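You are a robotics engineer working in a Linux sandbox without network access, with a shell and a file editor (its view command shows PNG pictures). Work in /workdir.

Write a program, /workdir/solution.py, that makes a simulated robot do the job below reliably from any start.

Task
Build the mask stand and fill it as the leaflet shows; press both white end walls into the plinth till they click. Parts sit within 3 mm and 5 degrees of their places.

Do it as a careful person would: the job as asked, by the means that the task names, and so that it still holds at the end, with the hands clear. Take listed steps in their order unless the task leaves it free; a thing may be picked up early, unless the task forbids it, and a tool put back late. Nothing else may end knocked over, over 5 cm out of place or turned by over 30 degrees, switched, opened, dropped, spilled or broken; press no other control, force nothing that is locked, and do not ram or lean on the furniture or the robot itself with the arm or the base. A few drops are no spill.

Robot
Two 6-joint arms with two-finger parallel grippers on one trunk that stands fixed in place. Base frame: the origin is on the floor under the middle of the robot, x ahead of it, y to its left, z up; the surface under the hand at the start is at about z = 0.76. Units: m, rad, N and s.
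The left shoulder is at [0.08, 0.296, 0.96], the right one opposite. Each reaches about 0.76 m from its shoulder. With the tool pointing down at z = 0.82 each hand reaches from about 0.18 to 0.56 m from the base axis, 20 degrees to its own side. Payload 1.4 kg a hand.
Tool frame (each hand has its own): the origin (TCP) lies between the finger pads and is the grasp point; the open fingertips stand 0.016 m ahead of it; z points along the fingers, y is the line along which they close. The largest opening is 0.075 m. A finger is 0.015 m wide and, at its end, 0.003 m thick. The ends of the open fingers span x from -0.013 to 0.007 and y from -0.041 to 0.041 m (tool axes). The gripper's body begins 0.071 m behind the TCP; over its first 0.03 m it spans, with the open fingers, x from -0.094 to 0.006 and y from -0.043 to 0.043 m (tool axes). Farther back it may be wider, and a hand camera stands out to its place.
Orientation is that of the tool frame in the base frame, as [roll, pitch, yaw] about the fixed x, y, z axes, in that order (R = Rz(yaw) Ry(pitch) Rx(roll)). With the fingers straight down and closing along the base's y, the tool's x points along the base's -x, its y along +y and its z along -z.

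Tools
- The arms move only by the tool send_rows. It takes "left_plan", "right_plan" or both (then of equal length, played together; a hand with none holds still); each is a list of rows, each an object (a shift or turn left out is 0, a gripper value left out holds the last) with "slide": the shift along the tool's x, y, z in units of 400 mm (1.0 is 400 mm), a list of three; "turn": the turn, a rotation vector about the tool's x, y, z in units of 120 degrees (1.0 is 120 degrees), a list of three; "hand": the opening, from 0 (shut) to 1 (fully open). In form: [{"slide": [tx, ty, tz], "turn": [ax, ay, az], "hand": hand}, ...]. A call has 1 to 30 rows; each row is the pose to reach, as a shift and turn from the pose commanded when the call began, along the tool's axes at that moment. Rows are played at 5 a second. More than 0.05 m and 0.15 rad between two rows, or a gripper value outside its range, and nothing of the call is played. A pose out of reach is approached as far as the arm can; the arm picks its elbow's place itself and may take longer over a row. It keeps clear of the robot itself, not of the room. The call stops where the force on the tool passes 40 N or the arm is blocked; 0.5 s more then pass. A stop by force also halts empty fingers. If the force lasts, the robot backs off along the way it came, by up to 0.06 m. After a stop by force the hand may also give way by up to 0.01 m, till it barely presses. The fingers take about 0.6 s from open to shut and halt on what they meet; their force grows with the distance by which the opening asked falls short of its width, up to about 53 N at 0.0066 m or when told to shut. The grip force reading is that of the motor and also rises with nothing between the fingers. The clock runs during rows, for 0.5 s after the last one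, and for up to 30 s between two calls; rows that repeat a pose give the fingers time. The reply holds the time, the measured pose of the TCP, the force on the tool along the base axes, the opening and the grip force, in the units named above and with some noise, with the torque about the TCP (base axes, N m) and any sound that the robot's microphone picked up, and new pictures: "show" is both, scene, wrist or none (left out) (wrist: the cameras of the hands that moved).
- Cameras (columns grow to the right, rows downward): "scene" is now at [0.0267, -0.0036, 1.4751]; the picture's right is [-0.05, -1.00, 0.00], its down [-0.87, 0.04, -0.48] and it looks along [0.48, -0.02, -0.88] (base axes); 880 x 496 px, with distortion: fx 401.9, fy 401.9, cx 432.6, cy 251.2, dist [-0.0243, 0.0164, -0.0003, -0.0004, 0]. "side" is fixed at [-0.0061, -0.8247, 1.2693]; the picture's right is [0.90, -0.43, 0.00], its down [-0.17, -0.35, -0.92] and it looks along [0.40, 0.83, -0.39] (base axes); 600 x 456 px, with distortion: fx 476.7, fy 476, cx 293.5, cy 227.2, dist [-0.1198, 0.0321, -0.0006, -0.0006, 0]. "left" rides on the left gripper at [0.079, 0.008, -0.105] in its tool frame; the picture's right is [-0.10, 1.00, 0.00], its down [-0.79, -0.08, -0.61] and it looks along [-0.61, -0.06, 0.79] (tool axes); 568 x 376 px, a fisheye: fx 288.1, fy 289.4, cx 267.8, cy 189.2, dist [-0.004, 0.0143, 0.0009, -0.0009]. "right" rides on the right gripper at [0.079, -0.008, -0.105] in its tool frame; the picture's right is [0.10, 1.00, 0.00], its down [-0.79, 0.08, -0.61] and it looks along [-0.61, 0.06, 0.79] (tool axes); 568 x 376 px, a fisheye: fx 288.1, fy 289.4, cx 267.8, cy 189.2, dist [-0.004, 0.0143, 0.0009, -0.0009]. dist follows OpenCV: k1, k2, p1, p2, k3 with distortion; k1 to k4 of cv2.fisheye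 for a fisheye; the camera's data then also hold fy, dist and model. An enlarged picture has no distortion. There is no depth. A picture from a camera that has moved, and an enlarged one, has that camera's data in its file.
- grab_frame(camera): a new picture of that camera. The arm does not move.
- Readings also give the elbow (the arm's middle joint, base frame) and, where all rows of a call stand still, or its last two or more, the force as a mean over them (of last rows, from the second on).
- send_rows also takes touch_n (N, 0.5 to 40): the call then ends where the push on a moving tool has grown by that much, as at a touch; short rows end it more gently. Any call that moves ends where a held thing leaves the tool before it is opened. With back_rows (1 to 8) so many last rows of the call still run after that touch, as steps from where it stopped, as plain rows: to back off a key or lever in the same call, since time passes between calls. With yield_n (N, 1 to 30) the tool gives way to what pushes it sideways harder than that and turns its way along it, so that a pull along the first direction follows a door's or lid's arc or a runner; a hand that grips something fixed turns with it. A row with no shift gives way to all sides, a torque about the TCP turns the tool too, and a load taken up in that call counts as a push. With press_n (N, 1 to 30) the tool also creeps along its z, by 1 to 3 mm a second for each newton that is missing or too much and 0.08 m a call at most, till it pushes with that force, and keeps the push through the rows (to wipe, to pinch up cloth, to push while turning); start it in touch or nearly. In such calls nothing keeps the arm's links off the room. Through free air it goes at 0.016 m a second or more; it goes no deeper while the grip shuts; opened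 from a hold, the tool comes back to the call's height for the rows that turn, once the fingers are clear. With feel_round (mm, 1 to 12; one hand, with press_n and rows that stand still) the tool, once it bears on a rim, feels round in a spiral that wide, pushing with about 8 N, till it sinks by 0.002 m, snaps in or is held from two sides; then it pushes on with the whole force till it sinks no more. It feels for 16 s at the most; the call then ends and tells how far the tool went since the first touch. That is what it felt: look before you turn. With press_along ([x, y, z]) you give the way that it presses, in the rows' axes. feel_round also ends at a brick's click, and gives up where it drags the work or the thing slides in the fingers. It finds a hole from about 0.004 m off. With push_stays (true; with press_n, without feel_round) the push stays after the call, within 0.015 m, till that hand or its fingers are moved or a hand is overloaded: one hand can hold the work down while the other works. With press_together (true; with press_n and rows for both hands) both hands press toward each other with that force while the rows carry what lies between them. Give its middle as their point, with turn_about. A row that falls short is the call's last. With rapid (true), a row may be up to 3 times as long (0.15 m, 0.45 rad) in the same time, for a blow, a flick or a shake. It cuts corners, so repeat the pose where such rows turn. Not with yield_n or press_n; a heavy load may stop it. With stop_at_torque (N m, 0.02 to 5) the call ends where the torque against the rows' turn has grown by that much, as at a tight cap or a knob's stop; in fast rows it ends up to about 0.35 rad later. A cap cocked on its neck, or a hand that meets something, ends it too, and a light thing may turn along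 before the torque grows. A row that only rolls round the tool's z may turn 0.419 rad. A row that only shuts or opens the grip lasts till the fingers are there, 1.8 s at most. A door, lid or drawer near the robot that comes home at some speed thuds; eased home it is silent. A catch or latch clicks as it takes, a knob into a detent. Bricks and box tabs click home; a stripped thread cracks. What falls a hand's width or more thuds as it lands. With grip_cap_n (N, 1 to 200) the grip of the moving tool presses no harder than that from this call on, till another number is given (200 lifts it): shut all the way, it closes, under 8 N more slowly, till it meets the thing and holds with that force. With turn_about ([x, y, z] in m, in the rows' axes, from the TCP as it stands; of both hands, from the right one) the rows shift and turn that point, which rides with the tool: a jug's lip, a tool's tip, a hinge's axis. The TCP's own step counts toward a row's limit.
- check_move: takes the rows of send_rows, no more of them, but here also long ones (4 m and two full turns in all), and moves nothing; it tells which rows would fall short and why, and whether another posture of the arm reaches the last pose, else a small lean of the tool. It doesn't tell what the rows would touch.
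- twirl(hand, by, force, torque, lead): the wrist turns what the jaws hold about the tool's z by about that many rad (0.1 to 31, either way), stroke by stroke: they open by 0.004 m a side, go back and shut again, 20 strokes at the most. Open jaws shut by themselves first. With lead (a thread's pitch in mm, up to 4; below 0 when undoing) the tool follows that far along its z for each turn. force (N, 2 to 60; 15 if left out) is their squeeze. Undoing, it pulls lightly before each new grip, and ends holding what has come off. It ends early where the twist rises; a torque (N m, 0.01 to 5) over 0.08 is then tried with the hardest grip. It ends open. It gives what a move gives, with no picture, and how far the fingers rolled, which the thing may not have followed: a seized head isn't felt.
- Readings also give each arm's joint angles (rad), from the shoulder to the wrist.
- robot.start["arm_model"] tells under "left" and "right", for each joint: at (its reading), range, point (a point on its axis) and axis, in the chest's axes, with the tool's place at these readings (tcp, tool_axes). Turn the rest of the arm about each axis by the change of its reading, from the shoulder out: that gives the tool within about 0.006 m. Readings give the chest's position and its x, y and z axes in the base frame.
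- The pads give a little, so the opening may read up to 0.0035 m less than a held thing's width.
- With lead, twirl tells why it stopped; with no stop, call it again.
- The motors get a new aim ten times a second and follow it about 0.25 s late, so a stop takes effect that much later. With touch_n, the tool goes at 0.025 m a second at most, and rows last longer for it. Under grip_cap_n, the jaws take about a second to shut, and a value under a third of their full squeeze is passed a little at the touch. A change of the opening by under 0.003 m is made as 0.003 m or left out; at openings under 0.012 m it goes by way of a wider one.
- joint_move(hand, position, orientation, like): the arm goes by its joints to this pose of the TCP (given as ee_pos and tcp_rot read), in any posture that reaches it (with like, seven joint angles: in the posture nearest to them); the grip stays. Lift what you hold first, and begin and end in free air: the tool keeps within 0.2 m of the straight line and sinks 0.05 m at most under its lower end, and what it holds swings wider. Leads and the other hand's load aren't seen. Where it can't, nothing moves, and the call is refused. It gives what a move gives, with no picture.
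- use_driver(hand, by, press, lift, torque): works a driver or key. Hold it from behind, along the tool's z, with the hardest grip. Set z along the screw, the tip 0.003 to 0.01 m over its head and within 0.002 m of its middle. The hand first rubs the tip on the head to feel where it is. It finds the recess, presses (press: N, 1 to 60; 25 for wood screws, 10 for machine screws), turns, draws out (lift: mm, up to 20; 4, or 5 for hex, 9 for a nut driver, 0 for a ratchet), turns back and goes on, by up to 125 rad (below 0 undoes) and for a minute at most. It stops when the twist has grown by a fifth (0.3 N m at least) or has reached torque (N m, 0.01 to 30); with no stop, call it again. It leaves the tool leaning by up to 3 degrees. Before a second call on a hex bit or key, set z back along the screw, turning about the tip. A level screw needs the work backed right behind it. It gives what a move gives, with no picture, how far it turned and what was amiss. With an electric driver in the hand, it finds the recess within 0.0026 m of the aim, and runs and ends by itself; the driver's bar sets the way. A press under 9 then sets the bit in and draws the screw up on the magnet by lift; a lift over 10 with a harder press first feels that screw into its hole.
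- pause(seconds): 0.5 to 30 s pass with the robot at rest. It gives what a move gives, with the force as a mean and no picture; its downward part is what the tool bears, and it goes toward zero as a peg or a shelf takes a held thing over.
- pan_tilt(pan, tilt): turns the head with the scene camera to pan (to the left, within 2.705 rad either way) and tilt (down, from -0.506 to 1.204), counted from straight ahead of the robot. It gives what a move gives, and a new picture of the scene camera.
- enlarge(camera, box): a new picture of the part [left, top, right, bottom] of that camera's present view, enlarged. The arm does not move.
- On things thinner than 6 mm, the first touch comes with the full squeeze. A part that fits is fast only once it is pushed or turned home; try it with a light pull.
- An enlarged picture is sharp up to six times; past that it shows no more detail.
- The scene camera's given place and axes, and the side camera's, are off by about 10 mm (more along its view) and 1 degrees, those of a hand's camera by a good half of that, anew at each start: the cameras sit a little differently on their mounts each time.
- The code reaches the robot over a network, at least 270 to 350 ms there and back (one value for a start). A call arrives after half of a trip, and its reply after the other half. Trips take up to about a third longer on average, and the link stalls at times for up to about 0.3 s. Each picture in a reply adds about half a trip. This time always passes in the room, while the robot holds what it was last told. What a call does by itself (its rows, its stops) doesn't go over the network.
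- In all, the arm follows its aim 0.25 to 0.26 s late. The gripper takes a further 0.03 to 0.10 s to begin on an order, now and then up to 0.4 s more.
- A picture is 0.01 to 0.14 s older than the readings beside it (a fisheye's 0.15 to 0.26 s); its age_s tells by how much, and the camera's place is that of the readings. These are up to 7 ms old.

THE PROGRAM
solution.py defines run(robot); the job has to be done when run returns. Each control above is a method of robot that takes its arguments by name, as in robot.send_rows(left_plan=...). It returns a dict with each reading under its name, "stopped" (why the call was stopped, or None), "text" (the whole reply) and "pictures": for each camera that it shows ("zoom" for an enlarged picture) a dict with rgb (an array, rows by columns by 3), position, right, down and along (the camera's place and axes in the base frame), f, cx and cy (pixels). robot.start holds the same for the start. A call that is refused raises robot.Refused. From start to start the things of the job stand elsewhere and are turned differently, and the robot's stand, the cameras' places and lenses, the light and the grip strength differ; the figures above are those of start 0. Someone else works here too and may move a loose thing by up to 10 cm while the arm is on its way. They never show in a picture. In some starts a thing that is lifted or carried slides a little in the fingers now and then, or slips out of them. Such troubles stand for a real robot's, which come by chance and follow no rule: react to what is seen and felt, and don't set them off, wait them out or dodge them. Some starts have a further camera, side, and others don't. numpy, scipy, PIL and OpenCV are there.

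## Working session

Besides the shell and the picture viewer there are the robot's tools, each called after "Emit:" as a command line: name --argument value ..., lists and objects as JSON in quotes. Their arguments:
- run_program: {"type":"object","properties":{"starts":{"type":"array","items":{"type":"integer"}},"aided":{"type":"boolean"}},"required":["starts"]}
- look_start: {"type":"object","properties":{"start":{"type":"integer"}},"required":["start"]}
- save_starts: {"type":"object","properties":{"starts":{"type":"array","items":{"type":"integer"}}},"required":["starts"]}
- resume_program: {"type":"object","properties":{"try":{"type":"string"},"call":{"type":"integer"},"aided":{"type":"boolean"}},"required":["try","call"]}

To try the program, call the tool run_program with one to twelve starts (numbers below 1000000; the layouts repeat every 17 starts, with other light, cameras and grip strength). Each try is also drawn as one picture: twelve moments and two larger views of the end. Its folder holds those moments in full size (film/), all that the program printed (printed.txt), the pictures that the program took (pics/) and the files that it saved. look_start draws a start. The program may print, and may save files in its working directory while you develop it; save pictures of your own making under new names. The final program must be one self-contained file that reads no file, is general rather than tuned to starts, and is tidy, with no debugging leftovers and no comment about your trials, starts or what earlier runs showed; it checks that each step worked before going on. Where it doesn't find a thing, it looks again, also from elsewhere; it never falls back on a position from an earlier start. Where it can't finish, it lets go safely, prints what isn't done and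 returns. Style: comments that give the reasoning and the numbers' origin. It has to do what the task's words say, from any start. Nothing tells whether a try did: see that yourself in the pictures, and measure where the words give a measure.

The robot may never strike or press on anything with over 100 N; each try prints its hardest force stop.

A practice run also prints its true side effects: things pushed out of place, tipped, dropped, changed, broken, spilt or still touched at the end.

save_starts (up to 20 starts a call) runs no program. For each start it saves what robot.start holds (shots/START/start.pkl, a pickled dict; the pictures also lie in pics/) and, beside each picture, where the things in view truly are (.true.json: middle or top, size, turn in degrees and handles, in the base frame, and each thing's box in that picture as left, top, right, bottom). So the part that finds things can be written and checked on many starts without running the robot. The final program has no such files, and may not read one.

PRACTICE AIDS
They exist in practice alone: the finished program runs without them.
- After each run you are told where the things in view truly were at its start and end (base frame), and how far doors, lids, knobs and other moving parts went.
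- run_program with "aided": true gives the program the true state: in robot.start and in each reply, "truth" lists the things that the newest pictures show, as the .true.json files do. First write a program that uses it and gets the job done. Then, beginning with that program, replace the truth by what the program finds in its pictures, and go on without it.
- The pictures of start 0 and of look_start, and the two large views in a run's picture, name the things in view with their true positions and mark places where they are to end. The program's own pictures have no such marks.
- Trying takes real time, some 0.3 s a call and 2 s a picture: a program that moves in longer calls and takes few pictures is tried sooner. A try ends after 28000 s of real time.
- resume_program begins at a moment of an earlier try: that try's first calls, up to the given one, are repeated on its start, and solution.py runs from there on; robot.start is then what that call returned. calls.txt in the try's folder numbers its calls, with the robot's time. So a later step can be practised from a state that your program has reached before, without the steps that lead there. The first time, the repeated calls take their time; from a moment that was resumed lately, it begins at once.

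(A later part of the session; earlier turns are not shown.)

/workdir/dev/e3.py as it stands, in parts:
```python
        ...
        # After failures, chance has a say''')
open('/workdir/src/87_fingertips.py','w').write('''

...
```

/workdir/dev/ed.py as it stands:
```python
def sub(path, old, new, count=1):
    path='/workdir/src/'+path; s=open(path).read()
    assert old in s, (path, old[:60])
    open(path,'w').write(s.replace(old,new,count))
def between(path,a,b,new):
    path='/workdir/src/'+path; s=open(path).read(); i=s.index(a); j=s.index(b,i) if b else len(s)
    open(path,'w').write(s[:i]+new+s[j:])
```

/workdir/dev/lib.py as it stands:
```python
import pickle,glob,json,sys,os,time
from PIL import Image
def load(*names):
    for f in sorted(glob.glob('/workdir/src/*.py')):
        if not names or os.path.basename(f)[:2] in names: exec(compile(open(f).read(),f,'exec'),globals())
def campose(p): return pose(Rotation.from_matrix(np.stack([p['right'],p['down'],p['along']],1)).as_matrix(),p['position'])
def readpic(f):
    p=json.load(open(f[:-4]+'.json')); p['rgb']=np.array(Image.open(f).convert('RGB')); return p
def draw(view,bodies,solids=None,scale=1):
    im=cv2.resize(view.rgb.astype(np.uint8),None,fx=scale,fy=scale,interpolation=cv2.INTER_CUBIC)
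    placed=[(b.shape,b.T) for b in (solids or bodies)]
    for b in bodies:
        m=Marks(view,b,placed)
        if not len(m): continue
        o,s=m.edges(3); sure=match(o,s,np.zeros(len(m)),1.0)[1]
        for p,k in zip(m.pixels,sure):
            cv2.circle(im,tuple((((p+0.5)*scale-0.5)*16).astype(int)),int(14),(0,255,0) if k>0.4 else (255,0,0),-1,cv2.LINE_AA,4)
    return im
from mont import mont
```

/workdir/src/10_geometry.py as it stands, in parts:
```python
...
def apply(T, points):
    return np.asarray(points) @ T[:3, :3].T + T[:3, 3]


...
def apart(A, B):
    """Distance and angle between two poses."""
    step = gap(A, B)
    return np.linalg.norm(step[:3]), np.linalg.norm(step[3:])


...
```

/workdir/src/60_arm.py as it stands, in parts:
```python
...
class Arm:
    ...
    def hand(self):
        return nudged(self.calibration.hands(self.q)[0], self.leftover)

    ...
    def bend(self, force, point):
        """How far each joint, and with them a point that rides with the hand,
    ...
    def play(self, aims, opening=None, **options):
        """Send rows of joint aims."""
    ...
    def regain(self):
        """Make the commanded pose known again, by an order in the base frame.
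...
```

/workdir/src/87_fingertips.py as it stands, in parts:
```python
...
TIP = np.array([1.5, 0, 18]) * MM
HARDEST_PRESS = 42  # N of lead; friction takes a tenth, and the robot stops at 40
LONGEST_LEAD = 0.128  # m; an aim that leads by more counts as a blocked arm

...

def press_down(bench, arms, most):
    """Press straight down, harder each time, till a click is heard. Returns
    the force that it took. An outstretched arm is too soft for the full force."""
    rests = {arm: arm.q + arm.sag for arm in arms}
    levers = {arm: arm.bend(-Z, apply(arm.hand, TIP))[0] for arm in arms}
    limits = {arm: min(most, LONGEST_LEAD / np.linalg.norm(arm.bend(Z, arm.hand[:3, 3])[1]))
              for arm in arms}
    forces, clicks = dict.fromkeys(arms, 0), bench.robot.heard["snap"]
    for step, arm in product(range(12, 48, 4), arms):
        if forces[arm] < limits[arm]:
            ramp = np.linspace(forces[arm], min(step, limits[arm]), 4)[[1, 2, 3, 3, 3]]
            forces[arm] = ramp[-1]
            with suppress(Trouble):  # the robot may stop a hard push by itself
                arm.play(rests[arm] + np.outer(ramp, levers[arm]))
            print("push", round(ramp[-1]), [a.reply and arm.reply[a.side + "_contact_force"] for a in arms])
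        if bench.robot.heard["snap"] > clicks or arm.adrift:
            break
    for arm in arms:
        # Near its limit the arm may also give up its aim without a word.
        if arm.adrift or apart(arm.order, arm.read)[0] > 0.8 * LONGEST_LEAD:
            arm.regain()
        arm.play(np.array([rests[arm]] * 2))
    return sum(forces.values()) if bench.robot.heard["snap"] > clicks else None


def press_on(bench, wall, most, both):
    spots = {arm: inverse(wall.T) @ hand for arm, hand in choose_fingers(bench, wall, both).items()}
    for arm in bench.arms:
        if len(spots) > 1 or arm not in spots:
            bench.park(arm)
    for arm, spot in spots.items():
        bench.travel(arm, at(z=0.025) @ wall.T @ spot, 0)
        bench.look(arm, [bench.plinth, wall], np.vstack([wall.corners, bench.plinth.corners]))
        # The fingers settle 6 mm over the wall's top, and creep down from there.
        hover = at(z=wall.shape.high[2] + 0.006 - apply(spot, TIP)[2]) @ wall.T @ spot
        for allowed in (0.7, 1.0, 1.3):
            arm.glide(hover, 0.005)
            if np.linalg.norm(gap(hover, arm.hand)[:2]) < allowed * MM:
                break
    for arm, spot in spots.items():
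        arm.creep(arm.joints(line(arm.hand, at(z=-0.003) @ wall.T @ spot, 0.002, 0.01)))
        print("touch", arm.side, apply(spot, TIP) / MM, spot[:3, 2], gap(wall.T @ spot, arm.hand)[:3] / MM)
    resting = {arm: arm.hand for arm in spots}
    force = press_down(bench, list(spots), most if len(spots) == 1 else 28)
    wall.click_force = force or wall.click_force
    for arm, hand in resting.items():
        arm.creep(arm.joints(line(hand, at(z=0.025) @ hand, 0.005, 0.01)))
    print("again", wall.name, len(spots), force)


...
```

```bash
cd /workdir; cat dev/flow.py dev/shim.py dev/ev.sh dev/ed.py; grep -h "push\|again" runs/041_start68/log.txt runs/041_start80/log.txt runs/042_start68/printed.txt | head -90
```

```text
import sys; sys.path.insert(0,'/workdir/dev')
import shim; from shim import *
def run(robot): full(robot)
"""Development harness: recorder, checkpoints, overlays."""
import sys; sys.path.insert(0,'/workdir/dev')
import lib; lib.load()
from lib import *
import layouts
np.set_printoptions(precision=2,suppress=True,linewidth=200)
class Rec:
    def __init__(s,robot,n=0): s._r=robot; s.start=robot.start; s.Refused=robot.Refused; s.n=n; s.last=robot.start; s.truth=None
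    def __getattr__(s,name):
        if name.startswith('_'): raise AttributeError(name)
        def f(**kw):
            s.n+=1; r=getattr(s._r,name)(**kw); s.last=r if 'time' in r else s.last
            if r.get('truth'): s.truth=r['truth']
            for l in r['text'].split('\n'):
                if any(w in l.lower() for w in('sound','click','thud','stopped','slid','heard')): print(f'  [{s.n}] {l[:200]}')
            return r
        return f
class P(pickle.Pickler):
    def persistent_id(s,o): return 'robot' if isinstance(o,Rec) else None
def save(bench,name):
    with open(f'cp_{name}.pkl','wb') as f: P(f).dump((bench,bench.robot.controls.n))
    print('checkpoint',name,'call',bench.robot.controls.n)
def restore(path,rec):
    class U(pickle.Unpickler):
        def persistent_load(s,i): return rec
    b,n=U(open(path,'rb')).load()
    if rec is not None: rec.n=n
    for t in [b.board,b.blocks,b.plinth,b.leaflet]+b.parts:
        w=t.name.split(); t.shape={'board':BOARD,'blocks':BLOCKS,'plinth':PLINTH,'leaflet':LEAFLET,'wall':WALL,'rail':RAIL,'panel':PANELS.get(w[0]),'bundle':BUNDLES.get(w[0])}[w[-1]]
    return b
def fmt(g): return '[%s | %s]'%(' '.join('%.1f'%x for x in g[:3]/MM),' '.join('%.1f'%x for x in g[3:]/DEG))
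def overlay(fit,name):
    ims=[]
    for v in dict.fromkeys(m.view for m in fit.marks):
        im=np.ascontiguousarray(v.rgb.astype(np.uint8))
        for m,s in zip(fit.marks,fit.sure):
            if m.view is v:
                for p,k in zip(m.pixels,s): cv2.circle(im,tuple((p*16).astype(int)),13,(0,255,0) if k>.4 else (255,0,0),-1,cv2.LINE_AA,4)
        ims.append(im)
    if ims:
        h=max(i.shape[0] for i in ims); Image.fromarray(np.hstack([np.pad(i,((0,h-i.shape[0]),(0,0),(0,0))) for i in ims])).save(name+'.jpg',quality=88)
_look=Bench.look
def look(self,arm,*a,**k):
    before=arm.hand; g0=arm.grip; t=time.process_time(); fit=_look(self,arm,*a,**k); n=self.robot.controls.n
    overlay(fit,'o%03d'%n)
    sup=' '.join('%s:%d/%.2f'%(b.name.replace(' ','')[:7],*fit.support(b)) for b in fit.free if b.shape is not None)
    extra=''
    if arm.load and fit.H is not None:
        i=6*fit.free.index(arm.load); extra=' grip'+fmt(gap(g0,arm.grip))+' sd'+fmt(np.sqrt(np.diag(np.linalg.inv(fit.H)))[i:i+6])
    print(f'  [{n}] look {arm.side[0]} d{fmt(gap(before,arm.hand))} all:%d/%.2f'%fit.support(),sup,extra,'%.1fs'%(time.process_time()-t))
    return fit
Bench.look=look
_shows=lib.shows
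def shows(fit,thing,*a):
    if sys._getframe(1).f_code.co_name=='size_up': overlay(fit,'u%03d'%sys._getframe(1).f_locals['bench'].robot.controls.n)
    return _shows(fit,thing,*a)
lib.shows=shows
def traced(name):
    real=getattr(Arm,name)
    def f(self,q,*a,**k):
        q0=self.q.copy()
        try: return real(self,q,*a,**k)
        finally:
            e=gap(self.chain.forward(q[-1])[0],self.chain.forward(self.q)[0])
            with open('trace.txt','a') as t: print(self.robot.controls.n,self.side[0],name[0]+('' if k.get('free',True) else '!'),'q',self.q,'move',((q[-1]-q0)*1e3).round().astype(int),'err',((self.q-q[-1])*1e3).round().astype(int),'sag',(self.sag*1e3).round().astype(int),fmt(e),('foot '+fmt(np.r_[self.load.T[:3,3]*1,0,0,0])) if self.load else '',file=t)
    setattr(Arm,name,f)
traced('follow'); traced('creep')
def from_truth(b,start):
    L=layouts.layout(start%17)
    b.board.T=L['board']; b.blocks.local=np.eye(4); b.plinth.T=L['plinth']; b.walls[0].T=L['wall 1']; b.walls[1].T=L['wall 2']; b.rail.T=L['rail']
    for p in b.panels+b.bundles: p.T=L[p.name]
    b.leaflet.T=L['board']@at(*{0:(.255,-.06),5:(.245,-.02),12:(.245,-.04),13:(.25,.013),15:(.24,-.036),16:(.25,-.08)}.get(start%17,(.25,-.06)),-.0105)@spin(Y,LEAFLET_LEAN)
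def start_no(): return int(os.getcwd().split('start')[-1].split('_')[0])
def boot(robot):
    robot=Rec(robot); b=Bench(robot); from_truth(b,start_no()); b.leaflet.T=None
    for a in b.arms: b.park(a)
    v=b.head_view(apply(b.board.T,[[-.16,-.36,0],[-.16,.36,0],[.3,.4,.1],[.3,-.4,0]]))
    Fit([v],b.things,b.things,[b.head],[Prior(b.head,b.head.T,10,1)],200); f=Fit([v],b.things,b.things,[b.head],[Prior(b.head,b.head.T,2,.3)],50); overlay(f,'head')
    for a,y in ((b.left,.08),(b.right,-.1)):
        H=shifted(b.plinth.T@spin(Y,-25*DEG)@DOWN,[-.08,y,.19]); b.travel(a,H,.075)
        v=b.hand_view(a); m=a.mount; print('mount',b.calibrate_mount(a,v),fmt(gap(m,a.mount)))
        b.look(a,[b.plinth])
        if a is b.left: b.park(a)
    return b
def brief(n=3000):
    """keep the console short; everything goes to log.txt"""
    import builtins; f=open('log.txt','w'); real=builtins.print
    def p(*a,**k):
        real(*a,file=f,flush=True)
        if a and str(a[0]).startswith(('#','Not ')): real(*[str(x)[:90] for x in a])
    builtins.print=p
def begin(robot):
    """fresh boot, or the checkpoint named in dev/resume.txt when resumed"""
    brief()
    if robot.start['time']==0: return boot(robot)
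    return restore('/workdir/runs/'+open('/workdir/dev/resume.txt').read().strip(),Rec(robot))
def full(robot):
    """the real run(), logged; a resumed try goes on from the checkpoint in dev/resume.txt"""
    brief(); rec=Rec(robot); real=lib.survey; t0=time.time()
    def survey(b):
        save(b,'%03d'%rec.n); print('== t=%.0f'%rec.last['time'],[p.name for p in b.parts if not p.carrier][:1]); real(b)
    lib.survey=survey
    if robot.start['time']>0:
        b=restore('/workdir/runs/'+open('/workdir/dev/resume.txt').read().strip(),rec); b.panels[1].mouth=.106; lib.Bench.__init__=lambda s,r:s.__dict__.update(b.__dict__); lib.get_ready=lambda b:None
    try: lib.run(rec)
    finally: print('# end t=%.0f real=%.0f calls=%d'%(rec.last['time'],time.time()-t0,rec.n))
#!/bin/bash
# events of a run, on one line
for r in "$@"; do echo "--- $r"; grep -v "^[0-9]\|\] look\|^cand\|checkpoint\|^touch\|^push" /workdir/runs/$r/log.txt | python3 -c "
import sys,re
o=[]
for l in sys.stdin:
    l=' '.join(l.split())
    v=[float(x) for x in re.findall(r'-?\d[\d.]*',l)]
    if l.startswith(('dip','in ')): l='%s%.0f'%(l[0],min(v[2],v[5]) if l[0]=='d' else max(v[2],v[5]))
    if l.startswith('stage'): l='s%.0f/%.0f'%((v[4]+v[7])/2,v[1])
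    if l=='drop 0': continue
    if l.startswith('seat'): l='S(%.2f: %.1f %.1f %.1f|%.1f)'%(*v[1:5],max(map(abs,v[5:])))
    l=l.replace('heard: ','').replace('; the commanded pose is now the measured one','').replace('== t=','\n ').replace(\"'\",'')
    if 'trouble' in l and 'was stopped' in l: continue
    o.append(l)
print(' '.join(o))" | cut -c1-${W:-400}; done
def sub(path, old, new, count=1):
    path='/workdir/src/'+path; s=open(path).read()
    assert old in s, (path, old[:60])
    open(path,'w').write(s.replace(old,new,count))
def between(path,a,b,new):
    path='/workdir/src/'+path; s=open(path).read(); i=s.index(a); j=s.index(b,i) if b else len(s)
    open(path,'w').write(s[:i]+new+s[j:])
push 12 [[1.1, -0.5, 5.7]]
push 16 [[1.3, -0.7, 9.4]]
push 20 [[0.1, 0.2, 13.2]]
push 24 [[-1.5, 0.9, 16.0]]
push 28 [[2.5, -0.1, 20.6]]
push 32 [[1.5, -0.3, 25.1]]
push 36 [[1.3, 0.4, 27.3]]
push 40 [[0.8, -0.8, 29.8]]
push 42 [[-0.7, 0.9, 30.2]]
again left wall 1 None
push 12 [[0.1, 0.3, 11.0]]
push 16 [[0.4, 0.8, 15.0]]
push 20 [[-0.4, 0.8, 18.4]]
push 24 [[-1.9, -0.7, 20.5]]
again right wall 1 24.0
push 12 [[-0.9, 0.6, 0.1], [-2.1, -0.7, 0.1]]
push 12 [[-0.8, 1.4, 0.8], [-1.3, -1.8, 9.0]]
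push 16 [[0.1, -0.9, 1.0], [-1.4, -0.4, 9.0]]
push 16 [[1.0, 0.5, 1.1], [-0.4, -0.7, 14.2]]
push 20 [[0.1, 0.2, 1.4], [-0.6, 0.7, 14.0]]
push 20 [[0.6, -0.1, 1.4], [-0.6, 0.8, 17.8]]
push 24 [[2.3, -0.5, 1.2], [0.1, -0.2, 16.9]]
push 24 [[1.0, -0.5, 0.2], [-1.4, -0.3, 21.4]]
push 28 [[0.7, -0.2, 1.0], [-0.9, 0.3, 20.6]]
push 26 [[1.0, -0.4, 1.3], [-0.4, 0.4, 23.8]]
again left wall 2 None
push 12 [[0.0, 0.6, 6.6]]
push 16 [[0.7, 1.2, 9.5]]
push 20 [[1.0, 0.3, 13.2]]
push 24 [[1.4, -0.1, 18.1]]
push 28 [[0.8, 0.4, 20.2]]
push 32 [[0.4, 0.3, 24.8]]
push 36 [[0.8, 0.3, 28.3]]
push 40 [[1.8, -0.5, 30.2]]
push 42 [[0.7, 2.1, 31.7]]
again left wall 1 None
push 12 [[-0.5, -0.4, 1.5], [0.7, 0.3, 0.8]]
push 12 [[0.7, 0.2, 1.5], [1.5, 0.9, 11.3]]
push 16 [[0.6, 0.4, 0.2], [1.9, 1.3, 11.0]]
push 16 [[0.4, -0.6, 0.5], [1.5, 1.0, 15.4]]
push 20 [[-0.3, -0.5, 1.2], [2.3, 0.8, 16.6]]
push 20 [[0.0, -0.7, 0.5], [-0.2, 0.5, 18.8]]
push 24 [[0.7, -0.7, 1.0], [-0.4, -0.3, 18.0]]
push 24 [[0.0, -1.7, 0.3], [-1.6, 0.1, 20.6]]
push 28 [[-0.4, 0.2, 1.5], [0.3, 0.6, 21.0]]
push 26 [[-0.5, 0.0, 1.4], [-1.6, 0.0, 22.9]]
again left wall 2 None
push 12 [[0.8, 0.7, 5.5]]
push 16 [[1.1, -0.2, 8.6]]
push 20 [[-1.2, 2.0, 9.9]]
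push 24 [[-0.4, 0.1, 15.5]]
push 28 [[-0.1, -0.4, 19.2]]
push 32 [[0.0, 0.4, 23.7]]
push 36 [[0.9, 0.3, 25.9]]
push 40 [[1.7, -0.4, 29.8]]
push 42 [[0.8, 1.5, 29.8]]
again left wall 1 None
push 12 [[-1.1, 0.1, 0.3], [2.9, 1.5, 1.3]]
push 12 [[-0.5, -0.2, 0.8], [-0.5, 0.1, 10.0]]
push 16 [[-0.5, -0.3, 1.3], [-0.5, 0.9, 10.8]]
push 16 [[-0.2, 0.7, 0.3], [0.6, 0.1, 14.2]]
push 20 [[-0.5, 0.5, 0.8], [-0.1, -0.1, 14.7]]
push 20 [[0.0, -0.1, 0.9], [-0.8, -0.4, 17.8]]
push 24 [[0.2, -0.9, 0.7], [-0.4, 0.3, 17.9]]
push 24 [[0.4, -0.1, 0.2], [1.1, 1.3, 21.8]]
push 28 [[-0.7, 0.1, 0.9], [1.0, 0.5, 21.9]]
push 26 [[-0.7, 0.3, 0.8], [-0.3, 0.9, 23.2]]
again left wall 2 None
push 12 [[-1.3, -0.3, 3.8]]
push 16 [[1.2, -0.9, 8.8]]
push 20 [[2.0, -0.9, 13.2]]
push 24 [[-0.1, 1.5, 15.7]]
push 28 [[0.3, 0.8, 18.8]]
push 32 [[1.8, -0.5, 21.0]]
push 36 [[1.1, 1.5, 24.7]]
push 40 [[3.3, 0.2, 28.3]]
push 42 [[3.7, -2.5, 30.3]]
again left wall 1 None
push 12 [[1.0, 0.6, 11.7]]
push 16 [[0.2, -0.8, 14.3]]
push 20 [[0.4, -0.2, 18.1]]
again right wall 1 20.0
push 12 [[0.7, -0.2, 2.9]]
push 16 [[-1.9, 0.5, 7.4]]
push 20 [[-0.3, 0.5, 11.9]]
push 24 [[-0.1, 0.3, 15.1]]
push 28 [[1.6, -0.9, 18.9]]
push 32 [[1.5, -0.2, 22.7]]
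push 36 [[1.8, -0.7, 25.6]]
push 40 [[3.5, -1.9, 29.1]]
```

```bash
cd /workdir; cat src/65_route.py; sed -n 1,243p src/40_vision.py
```

```text
# ------------------------------------------------------------------ routes

SWING = np.array([0.5, 0.5, 0.4, 0.25, 0.2, 0.12])  # tool's metres per rad


class Route:
    """A way for an arm from where it is to a pose of its hand: the shortest
    one through random postures that keeps clear, checked lazily."""

    # Fast moves stray by up to 10 mm and slow ones by half of that.
    MARGINS = (25 * MM, 14 * MM)

    def __init__(self, arm, other, goal, obstacles, opening):
        self.arm, self.goal = arm, goal
        self.obstacles, self.opening = obstacles, opening
        self.guarded = other.boxes(other.hand, other.opening, as_read=True)
        self.ends = np.vstack([arm.q, arm.joints([goal])])
        if arm.chain.spare(self.ends)[1] < -0.01:
            raise Trouble(f"the {arm.side} arm can't reach that far")
        self.end_room = self.room(self.ends)
        self.rng = np.random.default_rng(0)
        for self.margin in self.MARGINS:
            self.corners = self.search()
            if self.corners is not None:
                return
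        raise Trouble(f"the {arm.side} arm finds no clear way")

    def room(self, q):
        """For each posture, the gap to all obstacles, and the gap between the
        arms as the robot's guard sees it."""
        arm = self.arm
        hands = arm.calibration.hands(q)
        boxes = [arm.boxes(hands, self.opening)]
        if arm.load:
            boxes.append(Boxes.riding(hands @ inverse(arm.grip),
                                      arm.load.shape.bounds))
        return np.c_[Boxes.join(boxes).clearance(self.obstacles),
                     arm.boxes(hands, self.opening, as_read=True).clearance(self.guarded)]

    def clear(self, q):
        """The ends may be close to things; from there on the gap has to grow."""
        away = np.linalg.norm((q[:, None] - self.ends) * SWING, axis=2, keepdims=True)
        needed = (self.end_room - 0.25 * abs(self.end_room) - MM + 0.1 * away).min(1)
        return (self.room(q) >= np.minimum(needed, (self.margin, 5 * MM))).all(1)

    @staticmethod
    def between(a, b):
        count = int(np.linalg.norm((b - a) * SWING) / 0.01) + 2
        return np.linspace(a, b, count)

    def exits(self):
        """Postures on straight lines from both ends, to get out of narrows."""
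        hands = []
        for T in (self.arm.hand, self.goal):
            across = unit(T[:3, 1] * [1, 1, 0])
            ways = [Z] + [unit(rotated(across, Z, np.array(k * 90 * DEG)) + rise * Z)
                          for k in range(4) for rise in (0, 1)]
            hands += [shifted(T, far * way) for way in ways for far in (0.035, 0.07, 0.11)]
        return self.arm.joints(hands)

    def postures(self, spread, count=200):
        """Poses above the straight way, and postures scattered round them."""
        arm, start, (first, last) = self.arm, self.arm.hand, self.ends
        shares = np.clip(self.rng.uniform(-0.5, 1.5, count), 0, 1)
        lifts = self.rng.uniform(0, 0.2, count)
        step = gap(start, self.goal)
        q = arm.joints([shifted(nudged(start, share * step), lift * Z)
                        for share, lift in zip(shares, lifts)])
        lost = arm.chain.spare(q) < -0.5
        q[lost] = first + np.outer(shares[lost], last - first)
        q += self.rng.normal(0, spread, q.shape) / np.maximum(SWING, 0.4)
        return np.clip(q, *(arm.chain.limits + [0.06, -0.06]).T)

    def passable(self, a, b):
        return self.clear(self.between(a, b)).all()

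    def search(self):
        if self.passable(*self.ends):
            return self.ends
        nodes, checked = self.ends, {}
        for spread in (0, 0.01, 0.04, 0.1, 0.2):
            more = self.postures(spread) if spread else self.exits()
            more = more[self.arm.chain.spare(more) > 0.05]
            nodes = np.vstack([nodes, more[self.clear(more)][:70]])
            lengths = np.linalg.norm((nodes[:, None] - nodes) * SWING, axis=2)
            near = lengths.argsort(1).argsort(1) <= 12
            lengths *= near | near.T
            for _ in range(300):
                for leg, good in checked.items():
                    lengths[leg] *= good
                before = shortest_path(lengths, indices=0, return_predecessors=True)[1]
                way = [1]
                while way[0] > 0:
                    way.insert(0, before[way[0]])
                if way[0] < 0:
                    break
                legs = list(zip(way, way[1:]))
                for a, b in legs:
                    if (a, b) not in checked:
                        checked[a, b] = checked[b, a] = self.passable(nodes[a], nodes[b])
                if all(checked[leg] for leg in legs):
                    return self.shortened(nodes[way])
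        return None

    def shortened(self, corners):
        if len(corners) <= 2:
            return corners
        k = next((k for k in range(len(corners) - 1, 1, -1)
                  if self.passable(corners[0], corners[k])), 1)
        return np.vstack([corners[:1], self.shortened(corners[k:])])

    def rows(self, pace):
        """Joint angles row by row: slow at the corners and where it is tight."""
        rows = []
        for a, b in zip(self.corners, self.corners[1:]):
            q = self.between(a, b)
            gone = np.linalg.norm((q - a) * SWING, axis=1)
            ramp = np.sqrt(0.02 * (np.minimum(gone, gone[-1] - gone) + 0.003))
            tight = np.maximum(1.5 * (self.room(q)[:, 0] - 7 * MM), 0.007)
            speed = np.minimum(np.minimum(ramp, tight), pace)
            time = np.r_[0, np.cumsum(np.diff(gone) / np.minimum(speed[1:], speed[:-1]))]
            ticks = np.linspace(0, time[-1], int(time[-1]) + 2)[1:]
            rows.append(a + np.outer(np.interp(ticks, time, np.linspace(0, 1, len(q))), b - a))
        return np.vstack(rows)


# ----------------------------------------------------- fitting to pictures

class Body:
    """A thing or a camera with a pose T in the room. It may ride on another."""

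    landmark = True  # whether a camera may take its bearings from it

    def __init__(self, name, shape=None, T=None):
        self.name, self.shape = name, shape
        self.carrier, self.local = None, T

    @property
    def T(self):
        if self.carrier is None or self.local is None:
            return self.local
        return None if self.carrier.T is None else self.carrier.T @ self.local

    @T.setter
    def T(self, T):
        alone = self.carrier is None or T is None
        self.local = T if alone else inverse(self.carrier.T) @ T

    def ride_on(self, carrier):
        T, self.carrier = self.T, carrier
        self.T = T

    def mover(self, free):
        """The free body that this one moves with, if any."""
        return self if self in free else self.carrier if self.carrier in free else None


def set_poses(bodies, poses):
    """Carriers first, so that their riders end up where they are told."""
    for body, T in sorted(zip(bodies, poses), key=lambda pair: bool(pair[0].carrier)):
        body.T = T


def camera_pose(picture):
    axes = np.stack([picture[k] for k in ("right", "down", "along")], 1)
    return pose(Rotation.from_matrix(axes).as_matrix(), picture["position"])


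class View:
    """An enlarged (so undistorted) picture and the camera that took it."""

    def __init__(self, picture, camera):
        self.camera = camera
        self.f = picture["f"]
        # cx and cy count from the picture's corner, arrays from pixel centres.
        self.centre = np.array([picture["cx"], picture["cy"]]) - 0.5
        self.rgb = np.asarray(picture["rgb"], np.float32)
        self.size = np.array(self.rgb.shape[1::-1])
        smooth = cv2.GaussianBlur(self.rgb, (0, 0), 1.0)
        self.slopes = [cv2.Sobel(smooth, -1, *d, scale=1 / 8)
                       for d in ((1, 0), (0, 1))]
        # Most of a picture is plain, so the median slope is its grain.
        self.grain = np.median(np.linalg.norm(self.slopes[0], axis=2)) + 0.1
        self.blockers = None  # Boxes of the robot's parts that are in the way

    def project(self, points):
        local = apply(inverse(self.camera.T), points)
        depth = np.maximum(local[..., 2:], 1e-3)
        return self.f * local[..., :2] / depth + self.centre, local[..., 2]

    def holds(self, pixels, border=3):
        return ((pixels > border) & (pixels < self.size - 1 - border)).all(-1)

    def hidden(self, points, solids):
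        eye = self.camera.T[:3, 3]
        hidden = np.zeros(len(points), bool)
        if self.blockers:
            hidden = self.blockers.crossed(points, eye) > 0
        for shape, T in solids:
            back = inverse(T)
            hidden[~hidden] = shape.hides(apply(back, points[~hidden]),
                                          apply(back, eye))
        return hidden


def read_pixels(image, pixels):
    grid = np.asarray(pixels, np.float32)
    flat = grid.reshape(-1, 2)
    spare = -len(flat) % 256  # remap takes maps under 32768 rows only
    flat = np.pad(flat, ((0, spare), (0, 0))).reshape(-1, 256, 2)
    got = cv2.remap(image, flat, None, cv2.INTER_LINEAR,
                    borderMode=cv2.BORDER_REPLICATE)
    got = got.reshape(flat.shape[0] * 256, -1)[:grid.size // 2]
    return got.reshape(grid.shape[:-1] + image.shape[2:])


class Marks:
    """The points of one body's edges that one view should show."""

    PITCH = 6  # pixels between the points used

    def __init__(self, view, body, solids):
        self.view, self.body = view, body
        shape, T = body.shape, body.T
        eye = apply(inverse(T), view.camera.T[:3, 3])
        local, out, facing, rim = shape.outline(eye)
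        points = apply(T, local)
        pixels, depth = view.project(points)
        run = view.project(apply(T, local + shape.along * shape.SPACING))[0]
        run -= pixels
        keep = (facing & (depth > 0.03) & view.holds(pixels)
                & (shape.rank < np.linalg.norm(run, axis=1) / self.PITCH))
        lifted = apply(T, shape.points[keep] + out[keep] * 0.2 * MM)
        keep[keep] = ~view.hidden(lifted, solids)
        self.index, self.rim = np.flatnonzero(keep), rim[keep]
        self.points, self.pixels = points[keep], pixels[keep]
        self.normals = unit(run[keep])[:, ::-1] * [1, -1]
        # Pixels that each point moves across its edge for a metre's shift.
        off = (self.pixels - view.centre) / view.f
        slope = np.c_[self.normals, -np.sum(self.normals * off, 1)]
        self.gain = slope @ view.camera.T[:3, :3].T * view.f / depth[keep, None]

    def __len__(self):
        return len(self.points)

    def jacobian(self, free):
        J = np.zeros((len(self), 6 * len(free)))
        for body, sign in ((self.body.mover(free), 1), (self.view.camera, -1)):
            if body in free:
                k = 6 * free.index(body)
                arm = self.points - body.T[:3, 3]
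                J[:, k:k + 6] += sign * np.c_[self.gain, np.cross(arm, self.gain)]
        return J

    def edges(self, reach, most=8):
        """Offsets and strengths (0 to 1) of the picture's edges that run
        past each point, within so many pixels."""
        steps = np.arange(-reach - 1, reach + 2)
        n = self.normals[:, None]
        across = np.zeros((len(self), len(steps), 3), np.float32)
        along = across.copy()
        for side in (-2, 0, 2):
            where = (self.pixels[:, None] + n * steps[:, None]
                     + side * n[..., ::-1] * [1, -1])
            gx, gy = (read_pixels(s, where) for s in self.view.slopes)
            across += (gx * n[..., :1] + gy * n[..., 1:]) / 3
            along += (gx * n[..., 1:] - gy * n[..., :1]) / 3
        size = np.linalg.norm(across, axis=2)
        before, here, after = size[:, :-2], size[:, 1:-1], size[:, 2:]
        clear = (here - 2 * np.linalg.norm(along, axis=2)[:, 1:-1]
                 - 1.2 * self.view.grain)
        clear = np.maximum(clear, 0) * (here >= before) * (here > after)
        strength = clear / (clear + 2.0)
        curve = np.minimum(before - 2 * here + after, -1e-6)
        offset = steps[1:-1] + np.clip((before - after) / (2 * curve), -1, 1)
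        best = np.argsort(-strength, 1)[:, :most]
        pad = ((0, 0), (0, most - best.shape[1]))
        return (np.pad(np.take_along_axis(offset, best, 1), pad),
                np.pad(np.take_along_axis(strength, best, 1), pad))


class Prior:
    """A body is expected at a pose, in the room or relative to an anchor,
    give or take so many millimetres and degrees. These are counted along and
    about its own axes, or those of a frame that rides with it."""

    def __init__(self, body, T, mm, deg, anchor=None, about=at()):
        self.body, self.T, self.anchor, self.about = body, T, anchor, about
        self.spread = np.r_[np.ones(3) * mm * MM, np.ones(3) * deg * DEG]

    def rows(self, free):
        wanted = (self.T if self.anchor is None else self.anchor.T @ self.T) @ self.about
        scale = np.kron(np.eye(2), wanted[:3, :3].T) / self.spread[:, None]
        J = np.zeros((6, 6 * len(free)))
        for body, sign in ((self.body, 1), (self.anchor, -1)):
            if body in free:
                k = 6 * free.index(body)
                lever = np.eye(6)
                lever[:3, 3:] = np.cross(wanted[:3, 3] - body.T[:3, 3], np.eye(3))
                J[:, k:k + 6] += sign * scale @ lever
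        return J, scale @ gap(wanted, self.body.T @ self.about)


EDGE_NOISE = 1.0  # pixels; neighbouring points err alike, so it is generous
STRAY = 0.25      # an edge this weak and right on the spot counts for half


def match(offsets, strengths, moved, blur):
    """For each point, where its edge lies and how sure that is."""
    near = strengths * np.exp(-0.5 * ((offsets - moved[..., None]) / blur) ** 2)
    total = near.sum(-1) + 1e-9
    return (near * offsets).sum(-1) / total, total / (total + STRAY)


def fit_once(marks, free, priors, reach, tries, rng):
    """One linearised fit. Edges are matched softly, first widely and then
    narrowly, from several guesses at once; the best match is taken."""
    J = np.vstack([m.jacobian(free) for m in marks])
    P, miss = (np.concatenate(a) for a in zip(*(p.rows(free) for p in priors)))
    held, pull = P.T @ P, -P.T @ miss
    loose = np.linalg.inv(held)
    if reach is None:
        wander = np.sqrt(np.sum(J @ loose * J, 1))
        reach = int(np.clip(2.5 * np.percentile(wander, 80), 4, 60))
    offsets, strengths = (np.vstack(a) for a in
                          zip(*(m.edges(reach) for m in marks)))
    steps = rng.multivariate_normal(loose @ pull, loose, tries,
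                                    method="cholesky")
    steps[0] = 0
    first = reach / (3 if tries == 1 else 5)
    for blur in np.geomspace(max(first, 1.2), 0.8, 10):
        aim, sure = match(offsets, strengths, steps @ J.T, blur)
        weight = sure / max(EDGE_NOISE, blur) ** 2
        H = (J.T * weight[:, None]) @ J + held
        steps = np.linalg.solve(H, ((weight * aim) @ J + pull)[..., None])[..., 0]
    sure = match(offsets, strengths, steps @ J.T, 1.0)[1]
    cost = np.sum((steps @ P.T + miss) ** 2, 1)
    best = np.argmax(sure.sum(1) - 1.5 * cost)
    set_poses(free, [nudged(body.T, step)
                     for body, step in zip(free, steps[best].reshape(-1, 6))])
    return np.split(sure[best], np.cumsum([len(m) for m in marks])[:-1]), H[best]


class Fit:
    """Moves the free bodies till the edges of the seen ones match the views.
    All of the solids can hide edges."""

    def __init__(self, views, seen, solids, free, priors, tries=24):
        rng = np.random.default_rng(0)
        self.marks, self.sure, self.free, self.H = [], [], free, None
        rounds = [(None, tries), (6, 1), (3, 1)] if tries else [(4, 1), (3, 1)]
        for reach, count in rounds:
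            placed = [(b.shape, b.T) for b in solids]
            marks = [Marks(v, b, placed) for v in views for b in seen
                     if b.mover(free) or v.camera in free and b.landmark]
            self.marks = [m for m in marks if len(m)]
            if not self.marks:
                self.sure = []
                return
            self.sure, self.H = fit_once(self.marks, free, priors, reach,
                                         count, rng)

    def support(self, body=None):
        """How many points should show, and which share found their edge."""
        sure = [s for m, s in zip(self.marks, self.sure) if body in (None, m.body)]
        found = np.concatenate(sure + [[]]) > 0.4
        return len(found), found.sum() / max(len(found), 1)
```

```bash
cd /workdir/dev; cat t43.py; python3 - <<'E'
import glob,re,numpy as np,collections
S=collections.defaultdict(list)
for f in sorted(glob.glob('/workdir/runs/0[34]*/log.txt')):
    run=f.split('/')[-2]
    if int(run[:3])<33: continue
    part=None
    for l in open(f):
        if l.startswith('plan '): part=l.split()[2]
        if l.startswith('in ['):
            v=np.array([float(x) for x in re.findall(r'-?\d[\d.]*',l)])
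            if len(v)==6 and max(v[2],v[5])<-3: S[part].append((round(max(abs(v[0]),abs(v[3])),1),run))
for k,v in S.items():
    a=np.array([x for x,_ in v]); print(k,len(a),np.percentile(a,[50,90,97]),sorted(v)[-5:])
E
```

```text
import re,glob,sys
for r in sorted(sum((glob.glob('/workdir/runs/'+p+'*/log.txt') for p in sys.argv[1:]),[])):
    cur=None; out=[]; al=0
    for l in open(r):
        m=re.match(r'plan (\w+ \w+)',l)
        if m:
            cur=m.group(1); 
            if 'panel' in cur: out.append('\n   '+cur[:2]+':')
        if not cur or 'panel' not in cur: continue
        m=re.search(r'all:\d+/([\d.]+)',l)
        if m: al=float(m.group(1))
        if 'heard' in l: out.append(l.split()[-1][0].upper())
        if l.startswith(('in ','stage')):
            v=[float(x) for x in re.findall(r'-?\d[\d.]*',l)][-6:]
            out.append('%s(%.1f %.1f y%.1f|%2.0f)'%(l[0],v[0],v[3],v[1],al*100))
        if l.startswith('seat'): out.append('S%s'%l.split()[4])
        if l.startswith('trouble'): out.append('TROUBLE')
        if l.startswith('touch'): cur=None
    print(r.split('/')[-2],' '.join(out)[:900])
wall 36 [0.4   1.45  1.985] [(np.float64(1.3), '041_start80'), (np.float64(1.6), '041_start77'), (np.float64(1.7), '039_start55'), (np.float64(2.0), '033_start55'), (np.float64(5.6), '041_start72')]
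bundle 15 [1.    1.82  2.422] [(np.float64(1.2), '041_start84'), (np.float64(1.4), '041_start72'), (np.float64(1.7), '041_start73'), (np.float64(1.9), '041_start83'), (np.float64(2.8), '041_start76')]
panel 25 [0.4   1.4   2.376] [(np.float64(1.0), '041_start76'), (np.float64(1.1), '041_start76'), (np.float64(1.6), '041_start77'), (np.float64(1.9), '041_start77'), (np.float64(3.6), '041_start77')]
rail 4 [0.25  0.37  0.391] [(np.float64(0.1), '041_start76'), (np.float64(0.2), '041_start73'), (np.float64(0.3), '041_start84'), (np.float64(0.4), '041_start72')]
```

```bash
cd /workdir/dev; W=700 ./ev.sh 041_start83 | tail -12; grep -n "lying\|stroker\|^start\|^end\|short\|sized" ../runs/041_start83/log.txt | head -40
```

```text
 440 [blue panel] plan blue panel 2.2 [179] pop d-11 [180] snap i-11 s70/0 s46/3 s21/5 s1/6 S(0.97: 0.3 -0.0 0.2|0.5) 
 566 [orange panel] plan orange panel 1.4 [226] pop d-13 [227] snap i-13 s59/0 s38/6 s10/4 s2/7 S(0.98: 0.4 0.0 0.4|0.3) 
 677 [green panel] plan green panel 1.4 d-3 i-5 s88/5 [279] pop s60/5 s29/3 s1/2 S(0.99: 0.5 0.1 0.7|0.5) [301] snap again left wall 1 16.0 again right wall 1 None 
 846 [yellow bundle] lying [ 4.26 125.68 -8.85 7.81 -24.24 -12.13] [0.97 0.02 0.23] stroker left 8.9 [ 0.64 -0.51 -0.57] [ 0.31 0.86 -0.41] lying [ 3.36 125.52 -9.25 6.33 -24.44 -10.63] [0.97 0.02 0.24] start [ 2.58 -0.33 3.29] start [-3.22 -0.46 -4.02] start [ 1.72 -1.49 4.12] end [ -3.86 1.94 -10.74] sized 342 0.90 short 10.2 [ 13.08 126.03 -3.99 13.73 -23.97 -4.58] [-0.74 1.34 79.16] sized 261 0.89 short 5.5 [ 9.27 125.85 -11.16 13.32 -24.1 -11.19] [-2.28 1.44 86.88] sized 255 0.91 short 0.2 [ 9.63 125.97 -10.88 13.93 -23.97 -10.71] [-2.53 1.45 88.08] 
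 902 [yellow bundle] lying [ 3.88 126.98 -7.03 5.53 -22.97 -10.56] [0.99 0.01 0.12] stroker left 11.8 [ 0.64 -0.51 -0.57] [ 0.31 0.86 -0.41] lying [ 4.61 126.57 -8.33 4.79 -23.42 -9.85] [ 0.99 -0. 0.14] start [ 3.77 -0.48 9.97] start [ 2.67 -0.98 4.42] start [-4.44 2.94 -7.63] [352] pop end [-23.82 7.88 -48.99] 
 956 [yellow bundle] lying [ -1.49 126.18 -9.11 1.01 -23.78 -11.73] [ 1. 0.02 -0.01] stroker left inf [ 0. 0. -1.] [0.85 0.52 0. ] trouble no hand can get at the lying yellow bundle 
 979 [yellow bundle] plan blue bundle 9.6 handover left [ 0.39 -0.14 1. ] [-0.46 0.15 0.88] [ 0. 30. 93.] handover right [ 0.41 -0.1 1. ] [-0.46 0.18 0.87] [ 0. -45. 93.] d-9 i-9 s75/0 s51/4 s28/9 s-1/6 S(0.95: 1.1 -0.6 -0.1|0.2) S(0.92: 0.1 1.6 -0.1|0.2) S(0.90: -1.2 -0.1 -0.1|0.1) S(0.89: -1.3 -0.5 0.1|0.1) 
 1279 [yellow bundle] lying [ -1.49 126.18 -9.11 1.01 -23.78 -11.73] [ 1. 0.02 -0.01] stroker left inf [ 0. 0. -1.] [0.85 0.52 0. ] trouble no hand can get at the lying yellow bundle 
 1288 [yellow bundle] lying [ -1.49 126.18 -9.11 1.01 -23.78 -11.73] [ 1. 0.02 -0.01] stroker left inf [ 0. 0. -1.] [0.85 0.52 0. ] trouble no hand can get at the lying yellow bundle 
 1295 [yellow bundle] lying [ -1.49 126.18 -9.11 1.01 -23.78 -11.73] [ 1. 0.02 -0.01] stroker left inf [ 0. 0. -1.] [0.85 0.52 0. ] trouble no hand can get at the lying yellow bundle 
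 1302 [yellow bundle] lying [ -1.49 126.18 -9.11 1.01 -23.78 -11.73] [ 1. 0.02 -0.01] stroker left inf [ 0. 0. -1.] [0.85 0.52 0. ] trouble no hand can get at the lying yellow bundle 
 1309 [yellow bundle] lying [ -1.48 126.18 -9.11 1.01 -23.78 -11.73] [ 1. 0.02 -0.01] stroker left inf [ 0. 0. -1.] [0.85 0.52 0. ] trouble no hand can get at the lying yellow bundle Not finished: no hand can get at the lying yellow bundle. Not done: the yellow bundle is not in its place. Not done: the header rail is not in its place. Not done: not both walls were heard to click and stay so. # end t=1317 real=1635 calls=497
300:lying [  4.26 125.68  -8.85   7.81 -24.24 -12.13] [0.97 0.02 0.23]
301:stroker left 8.9 [ 0.64 -0.51 -0.57] [ 0.31  0.86 -0.41]
304:lying [  3.36 125.52  -9.25   6.33 -24.44 -10.63] [0.97 0.02 0.24]
306:start [ 2.58 -0.33  3.29]
308:start [-3.22 -0.46 -4.02]
310:start [ 1.72 -1.49  4.12]
312:end [ -3.86   1.94 -10.74]
313:sized 342 0.90
314:short 10.2 [ 13.08 126.03  -3.99  13.73 -23.97  -4.58] [-0.74  1.34 79.16]
316:sized 261 0.89
317:short 5.5 [  9.27 125.85 -11.16  13.32 -24.1  -11.19] [-2.28  1.44 86.88]
319:sized 255 0.91
320:short 0.2 [  9.63 125.97 -10.88  13.93 -23.97 -10.71] [-2.53  1.45 88.08]
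329:lying [  3.88 126.98  -7.03   5.53 -22.97 -10.56] [0.99 0.01 0.12]
330:stroker left 11.8 [ 0.64 -0.51 -0.57] [ 0.31  0.86 -0.41]
333:lying [  4.61 126.57  -8.33   4.79 -23.42  -9.85] [ 0.99 -0.    0.14]
335:start [ 3.77 -0.48  9.97]
337:start [ 2.67 -0.98  4.42]
339:start [-4.44  2.94 -7.63]
342:end [-23.82   7.88 -48.99]
352:lying [ -1.49 126.18  -9.11   1.01 -23.78 -11.73] [ 1.    0.02 -0.01]
353:stroker left inf [ 0.  0. -1.] [0.85 0.52 0.  ]
354:trouble no hand can get at the lying yellow bundle
438:lying [ -1.49 126.18  -9.11   1.01 -23.78 -11.73] [ 1.    0.02 -0.01]
439:stroker left inf [ 0.  0. -1.] [0.85 0.52 0.  ]
440:trouble no hand can get at the lying yellow bundle
443:lying [ -1.49 126.18  -9.11   1.01 -23.78 -11.73] [ 1.    0.02 -0.01]
444:stroker left inf [ 0.  0. -1.] [0.85 0.52 0.  ]
445:trouble no hand can get at the lying yellow bundle
448:lying [ -1.49 126.18  -9.11   1.01 -23.78 -11.73] [ 1.    0.02 -0.01]
449:stroker left inf [ 0.  0. -1.] [0.85 0.52 0.  ]
450:trouble no hand can get at the lying yellow bundle
453:lying [ -1.49 126.18  -9.11   1.01 -23.78 -11.73] [ 1.    0.02 -0.01]
454:stroker left inf [ 0.  0. -1.] [0.85 0.52 0.  ]
455:trouble no hand can get at the lying yellow bundle
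458:lying [ -1.48 126.18  -9.11   1.01 -23.78 -11.73] [ 1.    0.02 -0.01]
459:stroker left inf [ 0.  0. -1.] [0.85 0.52 0.  ]
460:trouble no hand can get at the lying yellow bundle
461:Not finished: no hand can get at the lying yellow bundle.
```

```bash
cd /workdir/dev; python3 - <<'E'
from ed import *
sub('87_fingertips.py','''HARDEST_PRESS = 42  # N of lead; friction takes a tenth, and the robot stops at 40
''','''HARDEST_PRESS = 38  # N as the arm reads it; the robot stops at 40
''')
between('87_fingertips.py','def press_down','def press_on','''def press_down(bench, arms, most):
    """Press straight down, 4 N harder each time, till a click is heard or each
    hand reads the most that is allowed. Returns the force that it took. An
    outstretched arm is too soft for the full force."""
    rests = {arm: arm.q + arm.sag for arm in arms}
    levers = {arm: arm.bend(-Z, apply(arm.hand, TIP))[0] for arm in arms}
    limits = {arm: LONGEST_LEAD / np.linalg.norm(arm.bend(Z, arm.hand[:3, 3])[1]) for arm in arms}
    # What the aims lead by, in newtons; up to a third of that is lost on the way.
    leads, felt = dict.fromkeys(arms, 0), dict.fromkeys(arms, 0)
    clicks = bench.robot.heard["snap"]
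    for step, arm in product(range(12, int(1.5 * most), 4), arms):
        if leads[arm] < limits[arm] and felt[arm] < most - 1:
            lead = min(step, limits[arm], leads[arm] + most - felt[arm])
            ramp = np.linspace(leads[arm], lead, 4)[[1, 2, 3, 3, 3]]
            with suppress(Trouble):  # the robot may stop a hard push by itself
                arm.play(rests[arm] + np.outer(ramp, levers[arm]))
            leads[arm], felt[arm] = lead, np.linalg.norm(arm.reply[arm.side + "_contact_force"])
            print("push", arm.side, round(lead), round(felt[arm]))
        if bench.robot.heard["snap"] > clicks or arm.adrift:
            break
    for arm in arms:
        # Near its limit the arm may also give up its aim without a word.
        if arm.adrift or apart(arm.order, arm.read)[0] > 0.8 * LONGEST_LEAD:
            arm.regain()
        arm.play(np.array([rests[arm]] * 2))
    return sum(felt.values()) if bench.robot.heard["snap"] > clicks else None


''')
sub('87_fingertips.py','most if len(spots) == 1 else 28)','most if len(spots) == 1 else 27)')
E
awk '$1>=322 && $1<=356' ../runs/041_start83/trace.txt | cut -c1-230; ls ../runs/041_start83/u*.jpg ../runs/041_start83/o3[2-5]*.jpg
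```

```text
../runs/041_start83/o324.jpg
../runs/041_start83/o347.jpg
../runs/041_start83/u331.jpg
../runs/041_start83/u334.jpg
../runs/041_start83/u337.jpg
```

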